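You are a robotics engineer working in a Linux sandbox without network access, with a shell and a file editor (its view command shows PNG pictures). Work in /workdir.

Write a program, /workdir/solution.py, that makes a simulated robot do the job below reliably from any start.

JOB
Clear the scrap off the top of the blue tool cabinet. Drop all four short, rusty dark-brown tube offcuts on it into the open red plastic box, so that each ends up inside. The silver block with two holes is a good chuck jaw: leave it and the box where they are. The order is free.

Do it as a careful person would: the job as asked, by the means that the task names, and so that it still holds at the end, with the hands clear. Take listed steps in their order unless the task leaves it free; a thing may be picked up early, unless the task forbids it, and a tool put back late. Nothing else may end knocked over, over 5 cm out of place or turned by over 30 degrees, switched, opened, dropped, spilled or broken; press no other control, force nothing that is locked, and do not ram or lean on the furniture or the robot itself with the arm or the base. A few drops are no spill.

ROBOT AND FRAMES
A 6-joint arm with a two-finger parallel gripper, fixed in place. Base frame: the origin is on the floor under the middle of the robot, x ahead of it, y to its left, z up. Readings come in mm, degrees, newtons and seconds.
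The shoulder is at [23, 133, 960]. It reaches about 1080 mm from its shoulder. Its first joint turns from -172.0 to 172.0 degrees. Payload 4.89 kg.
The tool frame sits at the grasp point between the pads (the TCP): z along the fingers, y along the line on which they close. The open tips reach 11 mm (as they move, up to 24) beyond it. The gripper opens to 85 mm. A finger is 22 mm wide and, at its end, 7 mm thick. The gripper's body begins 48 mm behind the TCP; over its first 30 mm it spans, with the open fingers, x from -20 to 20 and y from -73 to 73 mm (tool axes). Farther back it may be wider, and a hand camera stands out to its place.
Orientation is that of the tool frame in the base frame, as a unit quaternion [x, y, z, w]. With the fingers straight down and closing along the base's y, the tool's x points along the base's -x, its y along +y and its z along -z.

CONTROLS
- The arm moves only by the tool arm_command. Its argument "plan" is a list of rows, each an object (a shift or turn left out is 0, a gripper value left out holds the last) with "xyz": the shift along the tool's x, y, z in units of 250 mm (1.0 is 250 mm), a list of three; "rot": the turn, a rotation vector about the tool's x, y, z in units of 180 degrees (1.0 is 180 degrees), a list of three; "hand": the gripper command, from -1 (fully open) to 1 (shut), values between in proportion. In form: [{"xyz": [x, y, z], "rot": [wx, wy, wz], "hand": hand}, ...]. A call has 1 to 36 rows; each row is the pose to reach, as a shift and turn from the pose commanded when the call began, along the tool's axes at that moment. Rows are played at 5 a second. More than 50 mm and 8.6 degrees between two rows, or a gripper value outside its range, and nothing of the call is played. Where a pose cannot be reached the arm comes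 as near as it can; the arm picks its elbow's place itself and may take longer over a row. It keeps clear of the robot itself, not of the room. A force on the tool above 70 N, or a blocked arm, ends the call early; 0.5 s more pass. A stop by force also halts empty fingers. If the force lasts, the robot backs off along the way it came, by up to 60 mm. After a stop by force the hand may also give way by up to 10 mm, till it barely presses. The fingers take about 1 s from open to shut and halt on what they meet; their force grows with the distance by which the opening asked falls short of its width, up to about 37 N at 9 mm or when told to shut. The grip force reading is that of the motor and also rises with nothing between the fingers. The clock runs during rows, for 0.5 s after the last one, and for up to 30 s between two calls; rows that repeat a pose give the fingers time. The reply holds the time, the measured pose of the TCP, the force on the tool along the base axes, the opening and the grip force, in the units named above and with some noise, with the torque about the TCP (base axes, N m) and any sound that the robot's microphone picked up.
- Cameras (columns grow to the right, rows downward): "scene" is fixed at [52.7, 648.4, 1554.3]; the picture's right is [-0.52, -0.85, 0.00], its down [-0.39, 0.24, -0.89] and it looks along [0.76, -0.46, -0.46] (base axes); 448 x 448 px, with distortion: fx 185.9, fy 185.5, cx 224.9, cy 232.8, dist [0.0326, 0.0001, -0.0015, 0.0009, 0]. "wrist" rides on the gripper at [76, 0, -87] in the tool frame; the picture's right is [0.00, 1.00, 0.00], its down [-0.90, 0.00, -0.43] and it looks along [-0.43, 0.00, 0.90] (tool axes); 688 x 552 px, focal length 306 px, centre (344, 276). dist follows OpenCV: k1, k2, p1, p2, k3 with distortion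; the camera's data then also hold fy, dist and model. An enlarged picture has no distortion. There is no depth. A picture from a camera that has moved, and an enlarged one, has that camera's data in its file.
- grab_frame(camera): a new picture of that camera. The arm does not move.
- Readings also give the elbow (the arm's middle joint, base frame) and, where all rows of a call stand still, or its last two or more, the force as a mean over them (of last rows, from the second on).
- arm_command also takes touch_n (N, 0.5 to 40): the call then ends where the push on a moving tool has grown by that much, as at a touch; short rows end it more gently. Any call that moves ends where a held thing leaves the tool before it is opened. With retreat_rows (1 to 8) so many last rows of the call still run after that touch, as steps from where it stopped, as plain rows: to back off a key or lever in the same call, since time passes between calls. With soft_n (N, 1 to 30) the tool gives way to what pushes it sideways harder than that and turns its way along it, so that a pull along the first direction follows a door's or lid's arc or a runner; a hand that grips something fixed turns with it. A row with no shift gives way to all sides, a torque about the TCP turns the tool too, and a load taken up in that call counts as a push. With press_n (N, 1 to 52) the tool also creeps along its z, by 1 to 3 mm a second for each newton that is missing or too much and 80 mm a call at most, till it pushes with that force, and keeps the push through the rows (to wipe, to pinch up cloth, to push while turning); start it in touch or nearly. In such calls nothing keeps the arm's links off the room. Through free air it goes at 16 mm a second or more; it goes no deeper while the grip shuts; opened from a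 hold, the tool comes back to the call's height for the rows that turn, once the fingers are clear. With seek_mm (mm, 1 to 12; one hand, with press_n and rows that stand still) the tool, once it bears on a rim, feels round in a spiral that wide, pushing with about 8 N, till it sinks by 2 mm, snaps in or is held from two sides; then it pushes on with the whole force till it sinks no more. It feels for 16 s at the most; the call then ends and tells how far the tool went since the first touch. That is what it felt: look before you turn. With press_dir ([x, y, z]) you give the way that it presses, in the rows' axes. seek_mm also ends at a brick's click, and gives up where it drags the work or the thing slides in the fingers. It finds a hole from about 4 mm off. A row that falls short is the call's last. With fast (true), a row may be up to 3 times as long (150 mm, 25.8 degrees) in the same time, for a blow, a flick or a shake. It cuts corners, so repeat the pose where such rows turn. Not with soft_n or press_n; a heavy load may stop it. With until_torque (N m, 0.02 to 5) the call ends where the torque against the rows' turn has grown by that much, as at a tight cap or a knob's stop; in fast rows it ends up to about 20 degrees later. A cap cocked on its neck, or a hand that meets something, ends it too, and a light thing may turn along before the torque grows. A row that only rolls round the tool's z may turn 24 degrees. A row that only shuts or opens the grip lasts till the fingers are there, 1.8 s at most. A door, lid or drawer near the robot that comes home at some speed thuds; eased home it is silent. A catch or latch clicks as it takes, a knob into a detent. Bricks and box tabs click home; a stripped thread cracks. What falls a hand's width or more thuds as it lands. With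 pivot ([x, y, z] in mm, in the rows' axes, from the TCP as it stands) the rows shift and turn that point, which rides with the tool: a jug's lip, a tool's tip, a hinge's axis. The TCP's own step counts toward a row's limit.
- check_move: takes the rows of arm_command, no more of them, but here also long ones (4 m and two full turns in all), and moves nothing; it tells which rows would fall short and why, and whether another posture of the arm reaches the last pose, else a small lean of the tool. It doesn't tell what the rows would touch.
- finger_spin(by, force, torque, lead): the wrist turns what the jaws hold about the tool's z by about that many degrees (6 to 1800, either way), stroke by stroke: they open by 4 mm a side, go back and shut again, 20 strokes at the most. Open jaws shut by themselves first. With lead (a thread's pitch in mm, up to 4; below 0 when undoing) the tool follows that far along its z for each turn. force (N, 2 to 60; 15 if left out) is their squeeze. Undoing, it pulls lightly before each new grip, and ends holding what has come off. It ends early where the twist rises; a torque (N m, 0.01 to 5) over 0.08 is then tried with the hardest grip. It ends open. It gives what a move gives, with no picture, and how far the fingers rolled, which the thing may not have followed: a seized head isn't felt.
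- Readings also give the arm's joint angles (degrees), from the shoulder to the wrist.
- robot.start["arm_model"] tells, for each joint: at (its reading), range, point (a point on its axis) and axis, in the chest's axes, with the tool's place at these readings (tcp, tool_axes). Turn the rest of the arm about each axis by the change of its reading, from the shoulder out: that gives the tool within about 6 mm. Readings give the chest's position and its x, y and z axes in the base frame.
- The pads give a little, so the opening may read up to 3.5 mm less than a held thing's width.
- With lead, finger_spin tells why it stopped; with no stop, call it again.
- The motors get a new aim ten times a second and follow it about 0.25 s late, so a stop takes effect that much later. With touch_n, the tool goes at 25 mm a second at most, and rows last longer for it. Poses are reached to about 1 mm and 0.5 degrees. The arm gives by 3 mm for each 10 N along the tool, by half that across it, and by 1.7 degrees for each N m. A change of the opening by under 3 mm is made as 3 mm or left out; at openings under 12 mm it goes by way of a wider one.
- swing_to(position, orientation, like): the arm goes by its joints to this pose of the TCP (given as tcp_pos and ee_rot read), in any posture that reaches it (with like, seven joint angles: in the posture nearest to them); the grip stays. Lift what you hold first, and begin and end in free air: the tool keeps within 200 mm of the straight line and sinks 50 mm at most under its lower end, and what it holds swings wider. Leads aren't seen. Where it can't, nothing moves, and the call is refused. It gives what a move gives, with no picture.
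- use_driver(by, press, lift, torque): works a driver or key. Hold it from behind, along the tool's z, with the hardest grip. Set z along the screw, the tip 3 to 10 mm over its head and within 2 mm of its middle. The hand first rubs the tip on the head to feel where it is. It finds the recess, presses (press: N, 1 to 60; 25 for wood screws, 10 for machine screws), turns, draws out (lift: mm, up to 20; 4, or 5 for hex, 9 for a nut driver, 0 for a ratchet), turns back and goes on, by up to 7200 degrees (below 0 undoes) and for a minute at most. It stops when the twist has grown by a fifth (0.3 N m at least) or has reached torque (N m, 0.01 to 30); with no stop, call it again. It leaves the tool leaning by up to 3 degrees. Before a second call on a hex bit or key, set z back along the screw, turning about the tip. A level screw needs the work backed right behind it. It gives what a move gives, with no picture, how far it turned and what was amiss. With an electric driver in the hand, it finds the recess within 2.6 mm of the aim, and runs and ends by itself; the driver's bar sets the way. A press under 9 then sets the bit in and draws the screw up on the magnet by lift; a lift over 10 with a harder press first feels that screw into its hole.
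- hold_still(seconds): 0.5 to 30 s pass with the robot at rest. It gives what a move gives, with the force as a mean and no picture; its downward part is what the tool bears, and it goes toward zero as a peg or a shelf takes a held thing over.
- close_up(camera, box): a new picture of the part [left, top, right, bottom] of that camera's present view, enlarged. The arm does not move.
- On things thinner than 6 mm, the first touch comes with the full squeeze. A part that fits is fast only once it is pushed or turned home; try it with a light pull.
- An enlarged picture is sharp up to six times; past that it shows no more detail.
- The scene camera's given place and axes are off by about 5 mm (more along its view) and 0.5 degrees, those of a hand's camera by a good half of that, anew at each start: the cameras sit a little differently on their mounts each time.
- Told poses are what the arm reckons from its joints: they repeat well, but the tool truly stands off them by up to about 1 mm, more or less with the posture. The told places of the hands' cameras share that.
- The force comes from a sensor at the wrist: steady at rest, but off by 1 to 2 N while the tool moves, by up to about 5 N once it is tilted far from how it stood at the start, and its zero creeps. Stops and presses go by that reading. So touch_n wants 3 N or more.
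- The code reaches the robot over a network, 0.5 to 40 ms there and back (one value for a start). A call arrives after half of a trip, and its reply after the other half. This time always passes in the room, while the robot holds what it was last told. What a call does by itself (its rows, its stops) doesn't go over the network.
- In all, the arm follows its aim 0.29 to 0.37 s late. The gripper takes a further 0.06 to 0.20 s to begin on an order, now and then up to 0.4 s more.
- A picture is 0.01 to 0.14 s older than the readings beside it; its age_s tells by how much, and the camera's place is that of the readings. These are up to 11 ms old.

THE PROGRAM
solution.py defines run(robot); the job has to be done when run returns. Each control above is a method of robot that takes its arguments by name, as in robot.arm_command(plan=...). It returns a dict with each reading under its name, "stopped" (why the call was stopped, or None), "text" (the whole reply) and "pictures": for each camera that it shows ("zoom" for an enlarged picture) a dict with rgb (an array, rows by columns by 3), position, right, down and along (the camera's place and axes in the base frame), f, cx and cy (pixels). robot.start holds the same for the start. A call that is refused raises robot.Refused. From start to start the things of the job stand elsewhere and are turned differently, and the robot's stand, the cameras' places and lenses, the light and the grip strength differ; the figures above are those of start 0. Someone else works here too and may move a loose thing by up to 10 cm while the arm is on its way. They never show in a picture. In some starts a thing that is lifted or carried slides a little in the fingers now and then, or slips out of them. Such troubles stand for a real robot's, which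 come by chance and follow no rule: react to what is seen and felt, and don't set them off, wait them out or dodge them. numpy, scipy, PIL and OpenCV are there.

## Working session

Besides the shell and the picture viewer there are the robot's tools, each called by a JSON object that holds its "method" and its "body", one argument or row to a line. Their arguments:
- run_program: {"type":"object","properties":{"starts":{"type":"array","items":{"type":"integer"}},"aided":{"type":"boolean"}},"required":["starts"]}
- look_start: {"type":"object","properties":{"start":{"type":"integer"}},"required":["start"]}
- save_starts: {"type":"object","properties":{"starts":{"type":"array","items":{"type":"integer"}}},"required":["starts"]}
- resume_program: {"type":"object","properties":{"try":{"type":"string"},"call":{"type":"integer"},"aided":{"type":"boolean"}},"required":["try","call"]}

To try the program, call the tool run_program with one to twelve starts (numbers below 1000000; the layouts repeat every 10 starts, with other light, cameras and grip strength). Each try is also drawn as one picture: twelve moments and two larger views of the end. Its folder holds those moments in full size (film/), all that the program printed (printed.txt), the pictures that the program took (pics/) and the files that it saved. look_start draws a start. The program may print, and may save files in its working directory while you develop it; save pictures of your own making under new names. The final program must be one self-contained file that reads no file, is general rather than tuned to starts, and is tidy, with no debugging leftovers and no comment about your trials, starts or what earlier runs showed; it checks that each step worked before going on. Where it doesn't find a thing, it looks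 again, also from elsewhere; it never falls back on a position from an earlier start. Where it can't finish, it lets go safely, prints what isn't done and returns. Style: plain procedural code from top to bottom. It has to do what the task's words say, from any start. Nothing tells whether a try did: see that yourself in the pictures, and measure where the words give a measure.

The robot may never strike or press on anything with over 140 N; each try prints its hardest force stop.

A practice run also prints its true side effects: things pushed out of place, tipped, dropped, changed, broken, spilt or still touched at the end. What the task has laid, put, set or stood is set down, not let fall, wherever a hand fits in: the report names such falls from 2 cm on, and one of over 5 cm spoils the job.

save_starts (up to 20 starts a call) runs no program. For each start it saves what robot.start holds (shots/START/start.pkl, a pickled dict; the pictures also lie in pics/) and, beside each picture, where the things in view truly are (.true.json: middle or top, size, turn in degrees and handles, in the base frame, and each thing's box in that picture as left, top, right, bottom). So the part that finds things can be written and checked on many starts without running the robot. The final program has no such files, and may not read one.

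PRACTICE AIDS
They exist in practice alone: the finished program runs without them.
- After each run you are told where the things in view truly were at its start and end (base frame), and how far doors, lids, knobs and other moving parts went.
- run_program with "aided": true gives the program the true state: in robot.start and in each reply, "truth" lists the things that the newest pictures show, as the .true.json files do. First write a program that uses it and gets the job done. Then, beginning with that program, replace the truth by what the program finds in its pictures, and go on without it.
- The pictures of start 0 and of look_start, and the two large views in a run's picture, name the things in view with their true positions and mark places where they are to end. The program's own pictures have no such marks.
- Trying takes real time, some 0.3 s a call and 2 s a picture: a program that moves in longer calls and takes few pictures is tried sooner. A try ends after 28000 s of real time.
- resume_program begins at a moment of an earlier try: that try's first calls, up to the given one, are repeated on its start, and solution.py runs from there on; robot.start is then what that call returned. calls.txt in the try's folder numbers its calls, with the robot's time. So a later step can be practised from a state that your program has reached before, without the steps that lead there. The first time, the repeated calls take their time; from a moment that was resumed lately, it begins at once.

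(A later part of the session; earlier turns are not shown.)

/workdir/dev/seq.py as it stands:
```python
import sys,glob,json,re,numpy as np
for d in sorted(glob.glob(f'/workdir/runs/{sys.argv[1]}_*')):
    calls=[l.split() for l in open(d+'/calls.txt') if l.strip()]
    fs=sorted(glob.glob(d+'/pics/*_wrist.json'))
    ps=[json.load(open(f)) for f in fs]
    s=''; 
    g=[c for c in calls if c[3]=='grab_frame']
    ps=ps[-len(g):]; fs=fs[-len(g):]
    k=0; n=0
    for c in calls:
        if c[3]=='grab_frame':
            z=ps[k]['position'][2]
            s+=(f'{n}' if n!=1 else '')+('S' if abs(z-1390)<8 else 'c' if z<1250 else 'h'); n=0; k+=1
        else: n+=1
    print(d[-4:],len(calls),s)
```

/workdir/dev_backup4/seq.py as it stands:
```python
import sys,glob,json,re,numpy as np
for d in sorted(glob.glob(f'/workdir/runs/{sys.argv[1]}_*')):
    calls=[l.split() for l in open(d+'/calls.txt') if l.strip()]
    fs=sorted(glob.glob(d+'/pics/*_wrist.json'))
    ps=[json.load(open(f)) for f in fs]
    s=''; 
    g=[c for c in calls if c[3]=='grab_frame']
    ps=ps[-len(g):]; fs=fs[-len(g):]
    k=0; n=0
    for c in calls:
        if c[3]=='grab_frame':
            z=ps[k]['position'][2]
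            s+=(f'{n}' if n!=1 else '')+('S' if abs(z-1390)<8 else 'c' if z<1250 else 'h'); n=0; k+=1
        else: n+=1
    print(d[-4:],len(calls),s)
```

```bash
cd /workdir/dev; python3 seq.py 039; head -30 ../runs/039_start8000/calls.txt
```

```text
8000 87 hSShc2SSSShc4h4SShc4h4SShc4h4SShc4h4SSSS
8011 90 hSSSSShc4h4SSSShc4h4SSSShc4h4SSSShc4h4SSS
8022 83 hSShc2SShc4h4SShc4h4SShc4h4SShc4h4SSSS
8033 74 hSShc4h4SShc4h4SShc4h4SShc4h4SSSS
8044 83 hSShc4h4SShc4h4SShc2SShc4h4SShc4h4SSSS
8055 74 hSShc4h4SShc4h4SShc4h4SShc4h4SSSS
8066 74 hSShc4h4SShc4h4SShc4h4SShc4h4SSSS
8077 72 hSShc4h4SShc4h4SShc4h4SSShc4h4SS
8088 79 hSShc4h4SShc2SShc4h4SShc4h4SShc4h4SS
8099 87 hSShc6SShc4h4SShc4h4SShc4h4SShc4h4SSSS
1 2.3 s arm_command
2 2.3 s grab_frame
3 5.7 s arm_command
4 5.7 s grab_frame
5 11.1 s arm_command
6 11.1 s grab_frame
7 20.1 s arm_command
8 20.1 s grab_frame
9 28.8 s arm_command
10 28.8 s grab_frame
11 31.7 s arm_command
12 35.5 s arm_command
13 35.6 s grab_frame
14 38.2 s arm_command
15 38.2 s grab_frame
16 45.2 s arm_command
17 45.3 s grab_frame
18 53.2 s arm_command
19 53.2 s grab_frame
20 61.2 s arm_command
21 61.2 s grab_frame
22 70.0 s arm_command
23 70.1 s grab_frame
24 74.1 s arm_command
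25 76.0 s arm_command
26 80.3 s arm_command
27 82.4 s arm_command
28 82.5 s grab_frame
29 92.8 s arm_command
30 94.5 s arm_command
```

View /workdir/runs/039_start8099/film.png

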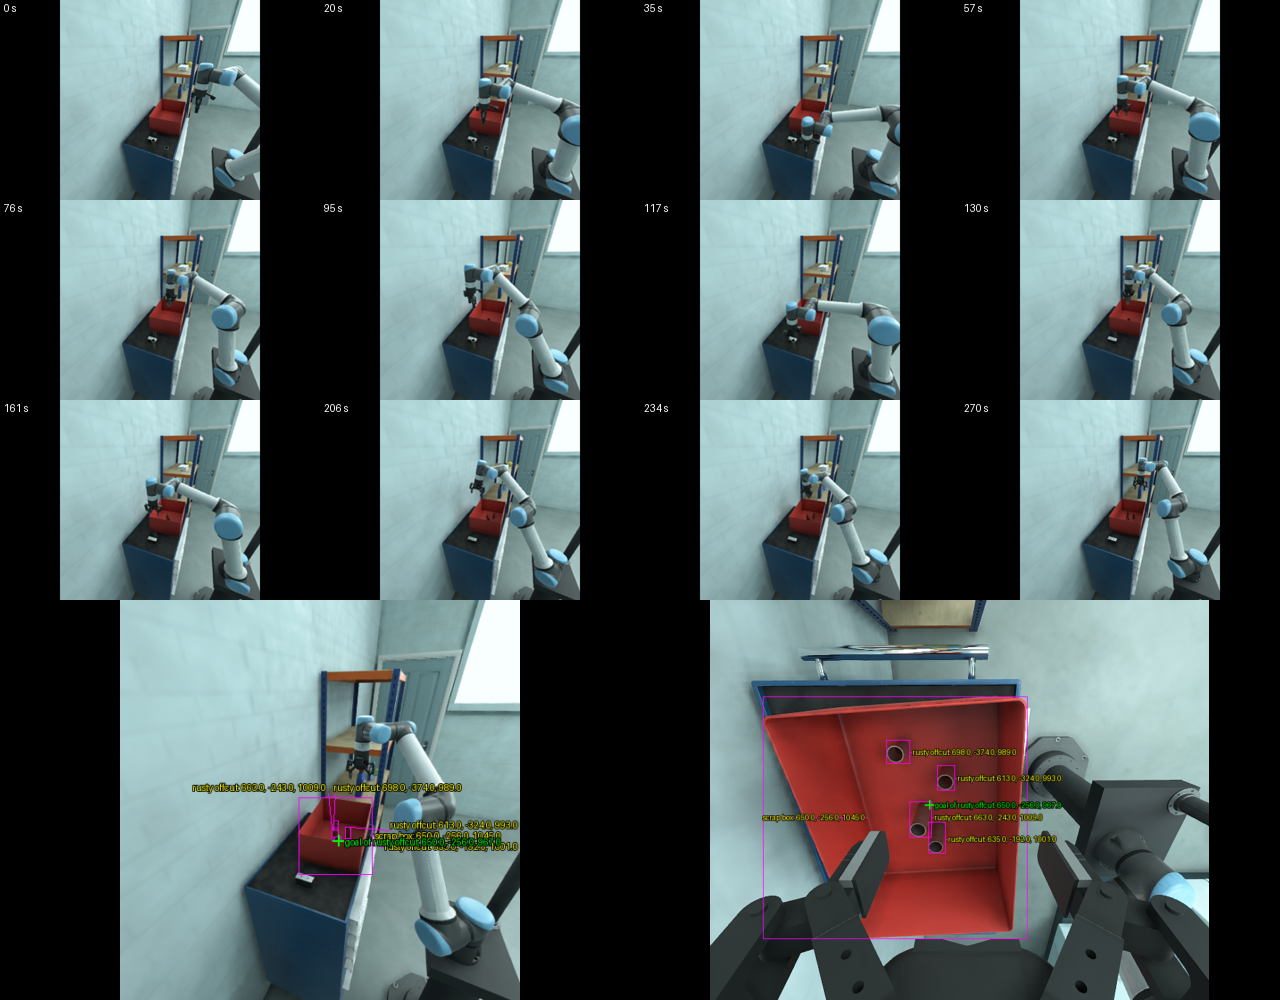

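{"method": "run_program", "body": {
  "starts": [9100,9211,9322,9433,9544,9655,9766,9877,9988,9099]
}}

```text
start 9100: the program ran to its end; ended at 221 s after 74 calls; force stops 0; side effects: none; picture: runs/040_start9100/film.png
truly, at the start (base frame, mm): rusty offcut middle [743.0, 9.0, 985.0], turned 22.0 degrees; scrap box middle [760.0, -246.0, 1045.0], turned 0.0 degrees; rusty offcut middle [576.0, 48.0, 989.0], turned -63.0 degrees; rusty offcut middle [657.0, 165.0, 1005.0], turned -90.0 degrees; rusty offcut middle [611.0, 167.0, 997.0], turned -4.0 degrees
truly, at the end (base frame, mm): rusty offcut middle [825.0, -153.0, 989.0], turned 83.0 degrees; scrap box middle [760.0, -246.0, 1045.0], turned 0.0 degrees; rusty offcut middle [748.0, -153.0, 993.0], turned -63.0 degrees; rusty offcut middle [721.0, -206.0, 1009.0], turned -29.0 degrees; rusty offcut middle [721.0, -282.0, 1001.0], turned 27.0 degrees; soft chuck jaw middle [750.0, 74.0, 980.0], turned 0.0 degrees; top tool cabinet drawer middle [661.0, -150.0, 872.0], slid to 0.0 (shut 0.0, open 375.0)
truly, parts that move: top tool cabinet drawer slides from 0 (shut) to 375 (open) mm: 0 at the start, 0 to 0 on the way, 0 at the end; second tool cabinet drawer slides from 0 (shut) to 375 (open) mm: 0 at the start, 0 to 0 on the way, 0 at the end; third tool cabinet drawer slides from 0 (shut) to 375 (open) mm: 0 at the start, 0 to 0 on the way, 0 at the end; fourth tool cabinet drawer slides from 0 (shut) to 375 (open) mm: 0 at the start, 0 to 0 on the way, 0 at the end
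Done: all 4 offcuts are in the box.

start 9211: the program ran to its end; ended at 253 s after 84 calls; force stops 0; side effects: none; picture: runs/040_start9211/film.png
truly, at the start (base frame, mm): rusty offcut middle [864.0, 208.0, 985.0], turned -98.0 degrees; scrap box middle [814.0, -230.0, 1045.0], turned 0.0 degrees; rusty offcut middle [563.0, 45.0, 989.0], turned -176.0 degrees; rusty offcut middle [939.0, 205.0, 1005.0], turned -158.0 degrees; rusty offcut middle [569.0, 128.0, 997.0], turned -8.0 degrees
truly, at the end (base frame, mm): rusty offcut middle [775.0, -189.0, 989.0], turned -39.0 degrees; scrap box middle [814.0, -230.0, 1045.0], turned 0.0 degrees; rusty offcut middle [776.0, -137.0, 993.0], turned -145.0 degrees; rusty offcut middle [831.0, -217.0, 1009.0], turned 172.0 degrees; rusty offcut middle [866.0, -135.0, 1001.0], turned -8.0 degrees
truly, parts that move: top tool cabinet drawer slides from 0 (shut) to 375 (open) mm: 0 at the start, 0 to 0 on the way, 0 at the end; second tool cabinet drawer slides from 0 (shut) to 375 (open) mm: 0 at the start, 0 to 0 on the way, 0 at the end; third tool cabinet drawer slides from 0 (shut) to 375 (open) mm: 0 at the start, 0 to 0 on the way, 0 at the end; fourth tool cabinet drawer slides from 0 (shut) to 375 (open) mm: 0 at the start, 0 to 0 on the way, 0 at the end
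Done: all 4 offcuts are in the box.

start 9322: the program ran to its end; ended at 220 s after 74 calls; force stops 0; side effects: none; picture: runs/040_start9322/film.png
truly, at the start (base frame, mm): rusty offcut middle [750.0, 137.0, 985.0], turned 172.0 degrees; scrap box middle [625.0, -280.0, 1045.0], turned 0.0 degrees; rusty offcut middle [597.0, 88.0, 989.0], turned 22.0 degrees; rusty offcut middle [834.0, -46.0, 1005.0], turned -90.0 degrees; rusty offcut middle [577.0, 159.0, 997.0], turned 73.0 degrees
truly, at the end (base frame, mm): rusty offcut middle [665.0, -186.0, 989.0], turned 172.0 degrees; scrap box middle [625.0, -280.0, 1045.0], turned 0.0 degrees; rusty offcut middle [664.0, -266.0, 993.0], turned 21.0 degrees; rusty offcut middle [689.0, -345.0, 1009.0], turned -87.0 degrees; rusty offcut middle [585.0, -187.0, 1001.0], turned 72.0 degrees; soft chuck jaw middle [615.0, 40.0, 980.0], turned 0.0 degrees
truly, parts that move: top tool cabinet drawer slides from 0 (shut) to 375 (open) mm: 0 at the start, 0 to 0 on the way, 0 at the end; second tool cabinet drawer slides from 0 (shut) to 375 (open) mm: 0 at the start, 0 to 0 on the way, 0 at the end; third tool cabinet drawer slides from 0 (shut) to 375 (open) mm: 0 at the start, 0 to 0 on the way, 0 at the end; fourth tool cabinet drawer slides from 0 (shut) to 375 (open) mm: 0 at the start, 0 to 0 on the way, 0 at the end
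Done: all 4 offcuts are in the box.

start 9433: the program ran to its end; ended at 219 s after 74 calls; force stops 0; side effects: none; picture: runs/040_start9433/film.png
truly, at the start (base frame, mm): rusty offcut middle [719.0, 156.0, 985.0], turned 99.0 degrees; scrap box middle [760.0, -241.0, 1045.0], turned 0.0 degrees; rusty offcut middle [579.0, 103.0, 989.0], turned -89.0 degrees; rusty offcut middle [959.0, 27.0, 1005.0], turned -81.0 degrees; rusty offcut middle [634.0, 65.0, 997.0], turned -8.0 degrees
truly, at the end (base frame, mm): rusty offcut middle [719.0, -304.0, 989.0], turned 159.0 degrees; scrap box middle [760.0, -241.0, 1045.0], turned 0.0 degrees; rusty offcut middle [746.0, -251.0, 993.0], turned -89.0 degrees; rusty offcut middle [853.0, -147.0, 1009.0], turned -81.0 degrees; rusty offcut middle [746.0, -146.0, 1001.0], turned -8.0 degrees
truly, parts that move: top tool cabinet drawer slides from 0 (shut) to 375 (open) mm: 0 at the start, 0 to 0 on the way, 0 at the end; second tool cabinet drawer slides from 0 (shut) to 375 (open) mm: 0 at the start, 0 to 0 on the way, 0 at the end; third tool cabinet drawer slides from 0 (shut) to 375 (open) mm: 0 at the start, 0 to 0 on the way, 0 at the end; fourth tool cabinet drawer slides from 0 (shut) to 375 (open) mm: 0 at the start, 0 to 0 on the way, 0 at the end
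Done: all 4 offcuts are in the box.

start 9544: the program ran to its end; ended at 259 s after 87 calls; force stops 0; side effects: none; picture: runs/040_start9544/film.png
truly, at the start (base frame, mm): rusty offcut middle [753.0, -43.0, 985.0], turned -91.0 degrees; scrap box middle [632.0, -282.0, 1045.0], turned 180.0 degrees; rusty offcut middle [553.0, -51.0, 989.0], turned 175.0 degrees; rusty offcut middle [811.0, -11.0, 1005.0], turned -161.0 degrees; rusty offcut middle [509.0, 18.0, 997.0], turned -110.0 degrees
truly, at the end (base frame, mm): rusty offcut middle [644.0, -372.0, 989.0], turned -122.0 degrees; scrap box middle [632.0, -282.0, 1045.0], turned 180.0 degrees; rusty offcut middle [527.0, -269.0, 993.0], turned 85.0 degrees; rusty offcut middle [672.0, -187.0, 1009.0], turned 175.0 degrees; rusty offcut middle [618.0, -189.0, 1001.0], turned -115.0 degrees; soft chuck jaw middle [586.0, 40.0, 980.0], turned 0.0 degrees; top tool cabinet drawer middle [561.0, -150.0, 872.0], slid to 0.0 (shut 0.0, open 375.0)
truly, parts that move: top tool cabinet drawer slides from 0 (shut) to 375 (open) mm: 0 at the start, 0 to 0 on the way, 0 at the end; second tool cabinet drawer slides from 0 (shut) to 375 (open) mm: 0 at the start, 0 to 0 on the way, 0 at the end; third tool cabinet drawer slides from 0 (shut) to 375 (open) mm: 0 at the start, 0 to 0 on the way, 0 at the end; fourth tool cabinet drawer slides from 0 (shut) to 375 (open) mm: 0 at the start, 0 to 0 on the way, 0 at the end
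Done: all 4 offcuts are in the box.

start 9655: the program ran to its end; ended at 219 s after 74 calls; force stops 0; side effects: none; picture: runs/040_start9655/film.png
truly, at the start (base frame, mm): rusty offcut middle [797.0, 187.0, 985.0], turned -66.0 degrees; scrap box middle [747.0, -230.0, 1045.0], turned 0.0 degrees; rusty offcut middle [544.0, 163.0, 989.0], turned -117.0 degrees; rusty offcut middle [717.0, 143.0, 1005.0], turned -119.0 degrees; rusty offcut middle [621.0, 50.0, 997.0], turned 3.0 degrees
truly, at the end (base frame, mm): rusty offcut middle [709.0, -295.0, 989.0], turned -5.0 degrees; scrap box middle [747.0, -230.0, 1045.0], turned 0.0 degrees; rusty offcut middle [735.0, -244.0, 993.0], turned -113.0 degrees; rusty offcut middle [733.0, -190.0, 1009.0], turned -119.0 degrees; rusty offcut middle [735.0, -138.0, 1001.0], turned 9.0 degrees; soft chuck jaw middle [737.0, 90.0, 980.0], turned 0.0 degrees; top tool cabinet drawer middle [611.0, -100.0, 872.0], slid to 0.0 (shut 0.0, open 375.0)
truly, parts that move: top tool cabinet drawer slides from 0 (shut) to 375 (open) mm: 0 at the start, 0 to 0 on the way, 0 at the end; second tool cabinet drawer slides from 0 (shut) to 375 (open) mm: 0 at the start, 0 to 0 on the way, 0 at the end; third tool cabinet drawer slides from 0 (shut) to 375 (open) mm: 0 at the start, 0 to 0 on the way, 0 at the end; fourth tool cabinet drawer slides from 0 (shut) to 375 (open) mm: 0 at the start, 0 to 0 on the way, 0 at the end
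Done: all 4 offcuts are in the box.

start 9766: the program ran to its end; ended at 215 s after 74 calls; force stops 0; side effects: none; picture: runs/040_start9766/film.png
truly, at the start (base frame, mm): rusty offcut middle [797.0, 150.0, 985.0], turned 16.0 degrees; scrap box middle [753.0, -241.0, 1045.0], turned -180.0 degrees; rusty offcut middle [546.0, -105.0, 989.0], turned 45.0 degrees; rusty offcut middle [690.0, -4.0, 1005.0], turned -175.0 degrees; rusty offcut middle [526.0, -17.0, 997.0], turned 31.0 degrees
truly, at the end (base frame, mm): rusty offcut middle [745.0, -258.0, 989.0], turned 16.0 degrees; scrap box middle [753.0, -241.0, 1045.0], turned -180.0 degrees; rusty offcut middle [825.0, -152.0, 993.0], turned 45.0 degrees; rusty offcut middle [719.0, -312.0, 1009.0], turned -175.0 degrees; rusty offcut middle [745.0, -151.0, 1001.0], turned 31.0 degrees; soft chuck jaw middle [728.0, 40.0, 980.0], turned 0.0 degrees
truly, parts that move: top tool cabinet drawer slides from 0 (shut) to 375 (open) mm: 0 at the start, 0 to 0 on the way, 0 at the end; second tool cabinet drawer slides from 0 (shut) to 375 (open) mm: 0 at the start, 0 to 0 on the way, 0 at the end; third tool cabinet drawer slides from 0 (shut) to 375 (open) mm: 0 at the start, 0 to 0 on the way, 0 at the end; fourth tool cabinet drawer slides from 0 (shut) to 375 (open) mm: 0 at the start, 0 to 0 on the way, 0 at the end
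Done: all 4 offcuts are in the box.

start 9877: the program ran to its end; ended at 207 s after 70 calls; force stops 0; side effects: none; picture: runs/040_start9877/film.png
truly, at the start (base frame, mm): rusty offcut middle [714.0, -19.0, 985.0], turned 45.0 degrees; scrap box middle [826.0, -330.0, 1045.0], turned 0.0 degrees; rusty offcut middle [563.0, -283.0, 989.0], turned 144.0 degrees; rusty offcut middle [801.0, -66.0, 1005.0], turned -156.0 degrees; rusty offcut middle [589.0, 8.0, 997.0], turned 166.0 degrees
truly, at the end (base frame, mm): rusty offcut middle [791.0, -326.0, 989.0], turned -16.0 degrees; scrap box middle [826.0, -330.0, 1045.0], turned 0.0 degrees; rusty offcut middle [759.0, -239.0, 993.0], turned 23.0 degrees; rusty offcut middle [794.0, -410.0, 1009.0], turned -156.0 degrees; rusty offcut middle [851.0, -246.0, 1001.0], turned 135.0 degrees; soft chuck jaw middle [816.0, -10.0, 980.0], turned 0.0 degrees
truly, parts that move: top tool cabinet drawer slides from 0 (shut) to 375 (open) mm: 0 at the start, 0 to 0 on the way, 0 at the end; second tool cabinet drawer slides from 0 (shut) to 375 (open) mm: 0 at the start, 0 to 0 on the way, 0 at the end; third tool cabinet drawer slides from 0 (shut) to 375 (open) mm: 0 at the start, 0 to 0 on the way, 0 at the end; fourth tool cabinet drawer slides from 0 (shut) to 375 (open) mm: 0 at the start, 0 to 0 on the way, 0 at the end
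Done: all 4 offcuts are in the box.

start 9988: the program ran to its end; ended at 215 s after 74 calls; force stops 0; side effects: none; picture: runs/040_start9988/film.png
truly, at the start (base frame, mm): rusty offcut middle [780.0, -88.0, 985.0], turned -26.0 degrees; scrap box middle [705.0, -293.0, 1045.0], turned -87.0 degrees; rusty offcut middle [625.0, 74.0, 989.0], turned -156.0 degrees; rusty offcut middle [891.0, -27.0, 1005.0], turned -49.0 degrees; rusty offcut middle [626.0, -2.0, 997.0], turned -63.0 degrees
truly, at the end (base frame, mm): rusty offcut middle [748.0, -331.0, 989.0], turned 64.0 degrees; scrap box middle [705.0, -293.0, 1045.0], turned -87.0 degrees; rusty offcut middle [642.0, -310.0, 993.0], turned -156.0 degrees; rusty offcut middle [765.0, -250.0, 1009.0], turned -49.0 degrees; rusty offcut middle [690.0, -254.0, 1001.0], turned -63.0 degrees
truly, parts that move: top tool cabinet drawer slides from 0 (shut) to 375 (open) mm: 0 at the start, 0 to 0 on the way, 0 at the end; second tool cabinet drawer slides from 0 (shut) to 375 (open) mm: 0 at the start, 0 to 0 on the way, 0 at the end; third tool cabinet drawer slides from 0 (shut) to 375 (open) mm: 0 at the start, 0 to 0 on the way, 0 at the end; fourth tool cabinet drawer slides from 0 (shut) to 375 (open) mm: 0 at the start, 0 to 0 on the way, 0 at the end
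Done: all 4 offcuts are in the box.

start 9099: the program ran to its end; ended at 312 s after 108 calls; force stops 0; side effects: none; picture: runs/040_start9099/film.png
truly, at the start (base frame, mm): rusty offcut middle [885.0, -228.0, 985.0], turned -98.0 degrees; scrap box middle [650.0, -256.0, 1045.0], turned -177.0 degrees; rusty offcut middle [707.0, 6.0, 989.0], turned -58.0 degrees; rusty offcut middle [664.0, 129.0, 1005.0], turned -20.0 degrees; rusty offcut middle [549.0, 141.0, 997.0], turned 94.0 degrees
truly, at the end (base frame, mm): rusty offcut middle [693.0, -321.0, 989.0], turned -130.0 degrees; scrap box middle [650.0, -256.0, 1045.0], turned -177.0 degrees; rusty offcut middle [571.0, -200.0, 993.0], turned -58.0 degrees; rusty offcut middle [664.0, -246.0, 979.0], turned 37.0 degrees; rusty offcut middle [658.0, -162.0, 1001.0], turned 96.0 degrees; soft chuck jaw middle [700.0, 74.0, 980.0], turned 0.0 degrees
truly, parts that move: top tool cabinet drawer slides from 0 (shut) to 375 (open) mm: 0 at the start, 0 to 0 on the way, 0 at the end; second tool cabinet drawer slides from 0 (shut) to 375 (open) mm: 0 at the start, 0 to 0 on the way, 0 at the end; third tool cabinet drawer slides from 0 (shut) to 375 (open) mm: 0 at the start, 0 to 0 on the way, 0 at the end; fourth tool cabinet drawer slides from 0 (shut) to 375 (open) mm: 0 at the start, 0 to 0 on the way, 0 at the end
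Done: all 4 offcuts are in the box.
```

```bash
cd /workdir/dev; python3 seq.py 040; cmp final_v039.py ../solution.py && echo "solution.py is the tried file"; for r in 040_start9099 040_start9544; do echo $r; awk '{printf "%s:%s%s ", $1,$2,($4=="grab_frame"?"g":"")} END{print ""}' ../runs/$r/calls.txt; done; cat sheet.py
```

```text
9099 108 hSShc4h4SShc6SSShc4h4SSShc4h4SSShc7SSShc5h4SSS
9100 74 hSShc4h4SShc4h4SShc4h4SShc4h4SSSS
9211 84 hSShc4h4SSSShc4h4SSSShc4h4SSSShc4h4SSS
9322 74 hSShc4h4SShc4h4SShc4h4SShc4h4SSSS
9433 74 hSShc4h4SShc4h4SShc4h4SShc4h4SSSS
9544 87 hSShc4h4SShc6SShc4h4SShc4h4SShc4h4SSSS
9655 74 hSShc4h4SShc4h4SShc4h4SShc4h4SSSS
9766 74 hSShc4h4SShc4h4SShc4h4SSShc4h4SSS
9877 70 hSShc4h4SShc4h4SShc4h4SShc4h4SS
9988 74 hSShc4h4SSShc4h4SSShc4h4SShc4h4SS
solution.py is the tried file
040_start9099
1:2.7 2:2.7g 3:6.1 4:6.1g 5:11.5 6:11.5g 7:19.8 8:19.8g 9:28.4 10:28.4g 11:32.4 12:34.3 13:38.1 14:40.3 15:40.3g 16:50.5 17:52.2 18:54.6 19:57.1 20:57.1g 21:62.3 22:62.3g 23:72.3 24:72.3g 25:80.5 26:80.5g 27:84.6 28:86.4 29:89.4 30:91.4 31:92.9 32:95.1 33:95.1g 34:100.3 35:100.3g 36:103.8 37:103.8g 38:113.4 39:113.4g 40:121.9 41:121.9g 42:125.3 43:127.2 44:130.7 45:133.3 46:133.3g 47:143.5 48:145.2 49:147.6 50:152.6 51:152.6g 52:157.8 53:157.8g 54:161.3 55:161.3g 56:175.4 57:175.4g 58:185.4 59:185.4g 60:188.6 61:190.5 62:194.1 63:196.2 64:196.2g 65:206.5 66:208.2 67:210.6 68:213.4 69:213.4g 70:218.5 71:218.5g 72:222.1 73:222.1g 74:225.8 75:225.8g 76:234.9 77:234.9g 78:238.3 79:239.4 80:241.5 81:243.1 82:245.3 83:247.2 84:251.2 85:251.2g 86:256.3 87:256.3g 88:260.0 89:260.0g 90:263.9 91:263.9g 92:273.0 93:273.0g 94:276.4 95:277.4 96:279.3 97:282.2 98:285.0 99:285.0g 100:295.2 101:296.9 102:299.4 103:303.5 104:303.5g 105:308.7 106:308.7g 107:312.3 108:312.3g 
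040_start9544
1:2.9 2:2.9g 3:6.3 4:6.3g 5:11.7 6:11.7g 7:23.2 8:23.2g 9:31.2 10:31.2g 11:35.2 12:37.3 13:41.0 14:43.1 15:43.1g 16:53.4 17:55.0 18:57.4 19:61.4 20:61.4g 21:65.2 22:65.2g 23:73.6 24:73.6g 25:81.6 26:81.6g 27:85.7 28:87.5 29:89.4 30:91.4 31:94.3 32:98.0 33:98.0g 34:102.0 35:102.0g 36:110.2 37:110.3g 38:118.2 39:118.2g 40:122.2 41:124.1 42:127.8 43:130.0 44:130.0g 45:140.2 46:141.8 47:144.2 48:147.8 49:147.8g 50:151.6 51:151.6g 52:157.1 53:157.1g 54:165.5 55:165.5g 56:168.9 57:170.9 58:174.6 59:178.2 60:178.2g 61:188.4 62:190.0 63:192.5 64:196.1 65:196.1g 66:199.9 67:199.9g 68:205.4 69:205.4g 70:213.4 71:213.4g 72:217.3 73:219.1 74:223.0 75:227.3 76:227.3g 77:237.5 78:239.1 79:241.6 80:245.4 81:245.4g 82:249.4 83:249.5g 84:254.3 85:254.3g 86:258.9 87:258.9g 
import sys,glob,json
from PIL import Image,ImageDraw
d=glob.glob(f'/workdir/runs/*{sys.argv[1]}')[-1]
fs=sorted(glob.glob(d+'/pics/*_wrist.png'))[1:]
a,b=int(sys.argv[2]),int(sys.argv[3]); fs=fs[a:b]
W=int(sys.argv[4]) if len(sys.argv)>4 else 6
w=1600//W; h=int(w*552/688)
im=Image.new('RGB',(W*w,h*((len(fs)+W-1)//W)))
for k,f in enumerate(fs):
    t=Image.open(f).resize((w,h),Image.LANCZOS); ImageDraw.Draw(t).text((3,3),f'{a+k} '+f.split('/')[-1][:3],fill=(255,255,0)); im.paste(t,(w*(k%W),h*(k//W)))
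im.save('/workdir/dev/sheet.png')
```

View /workdir/runs/040_start9099/film.png

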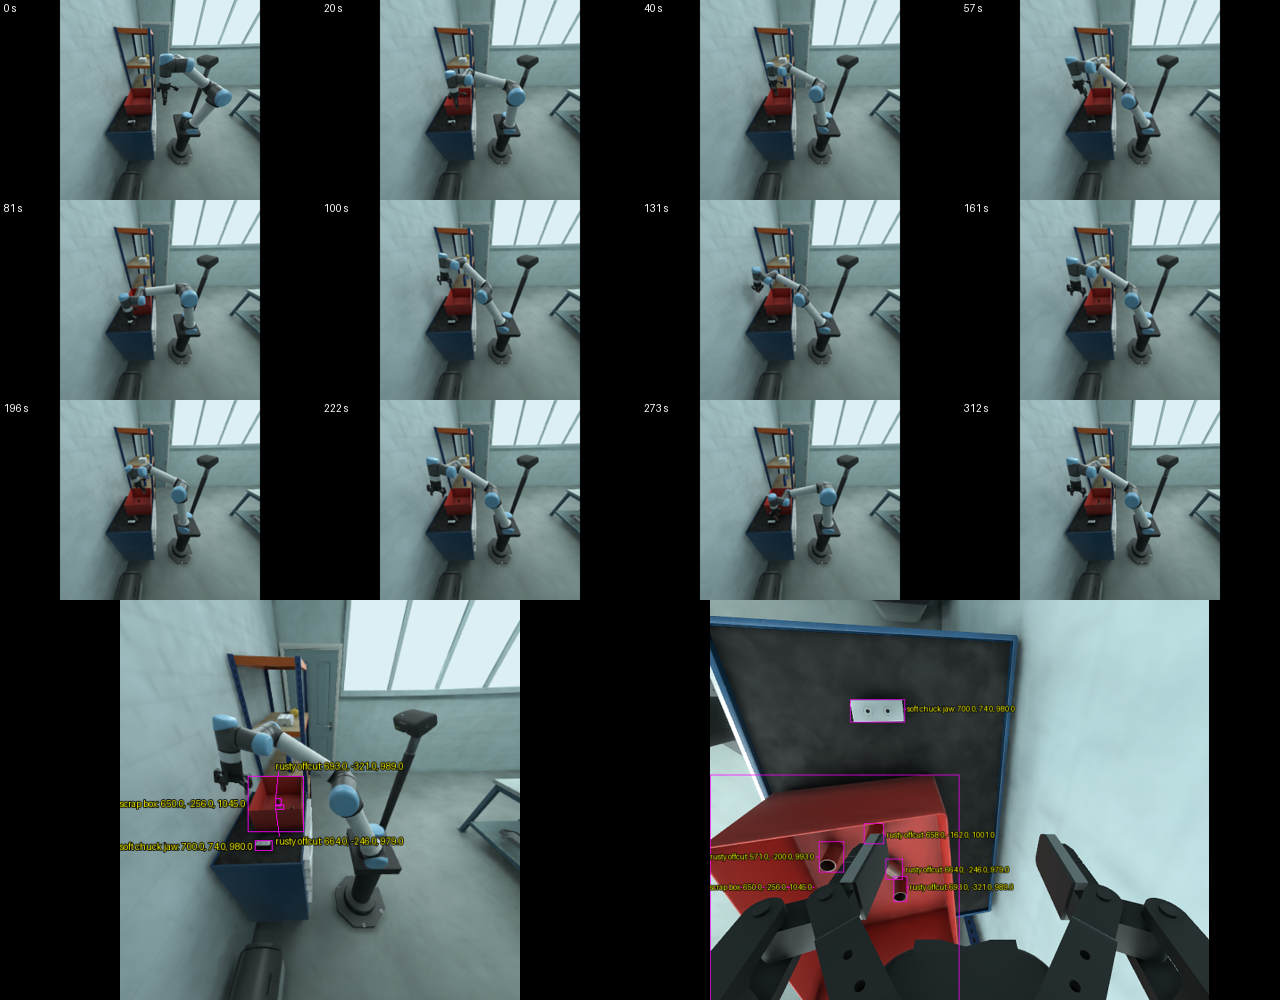

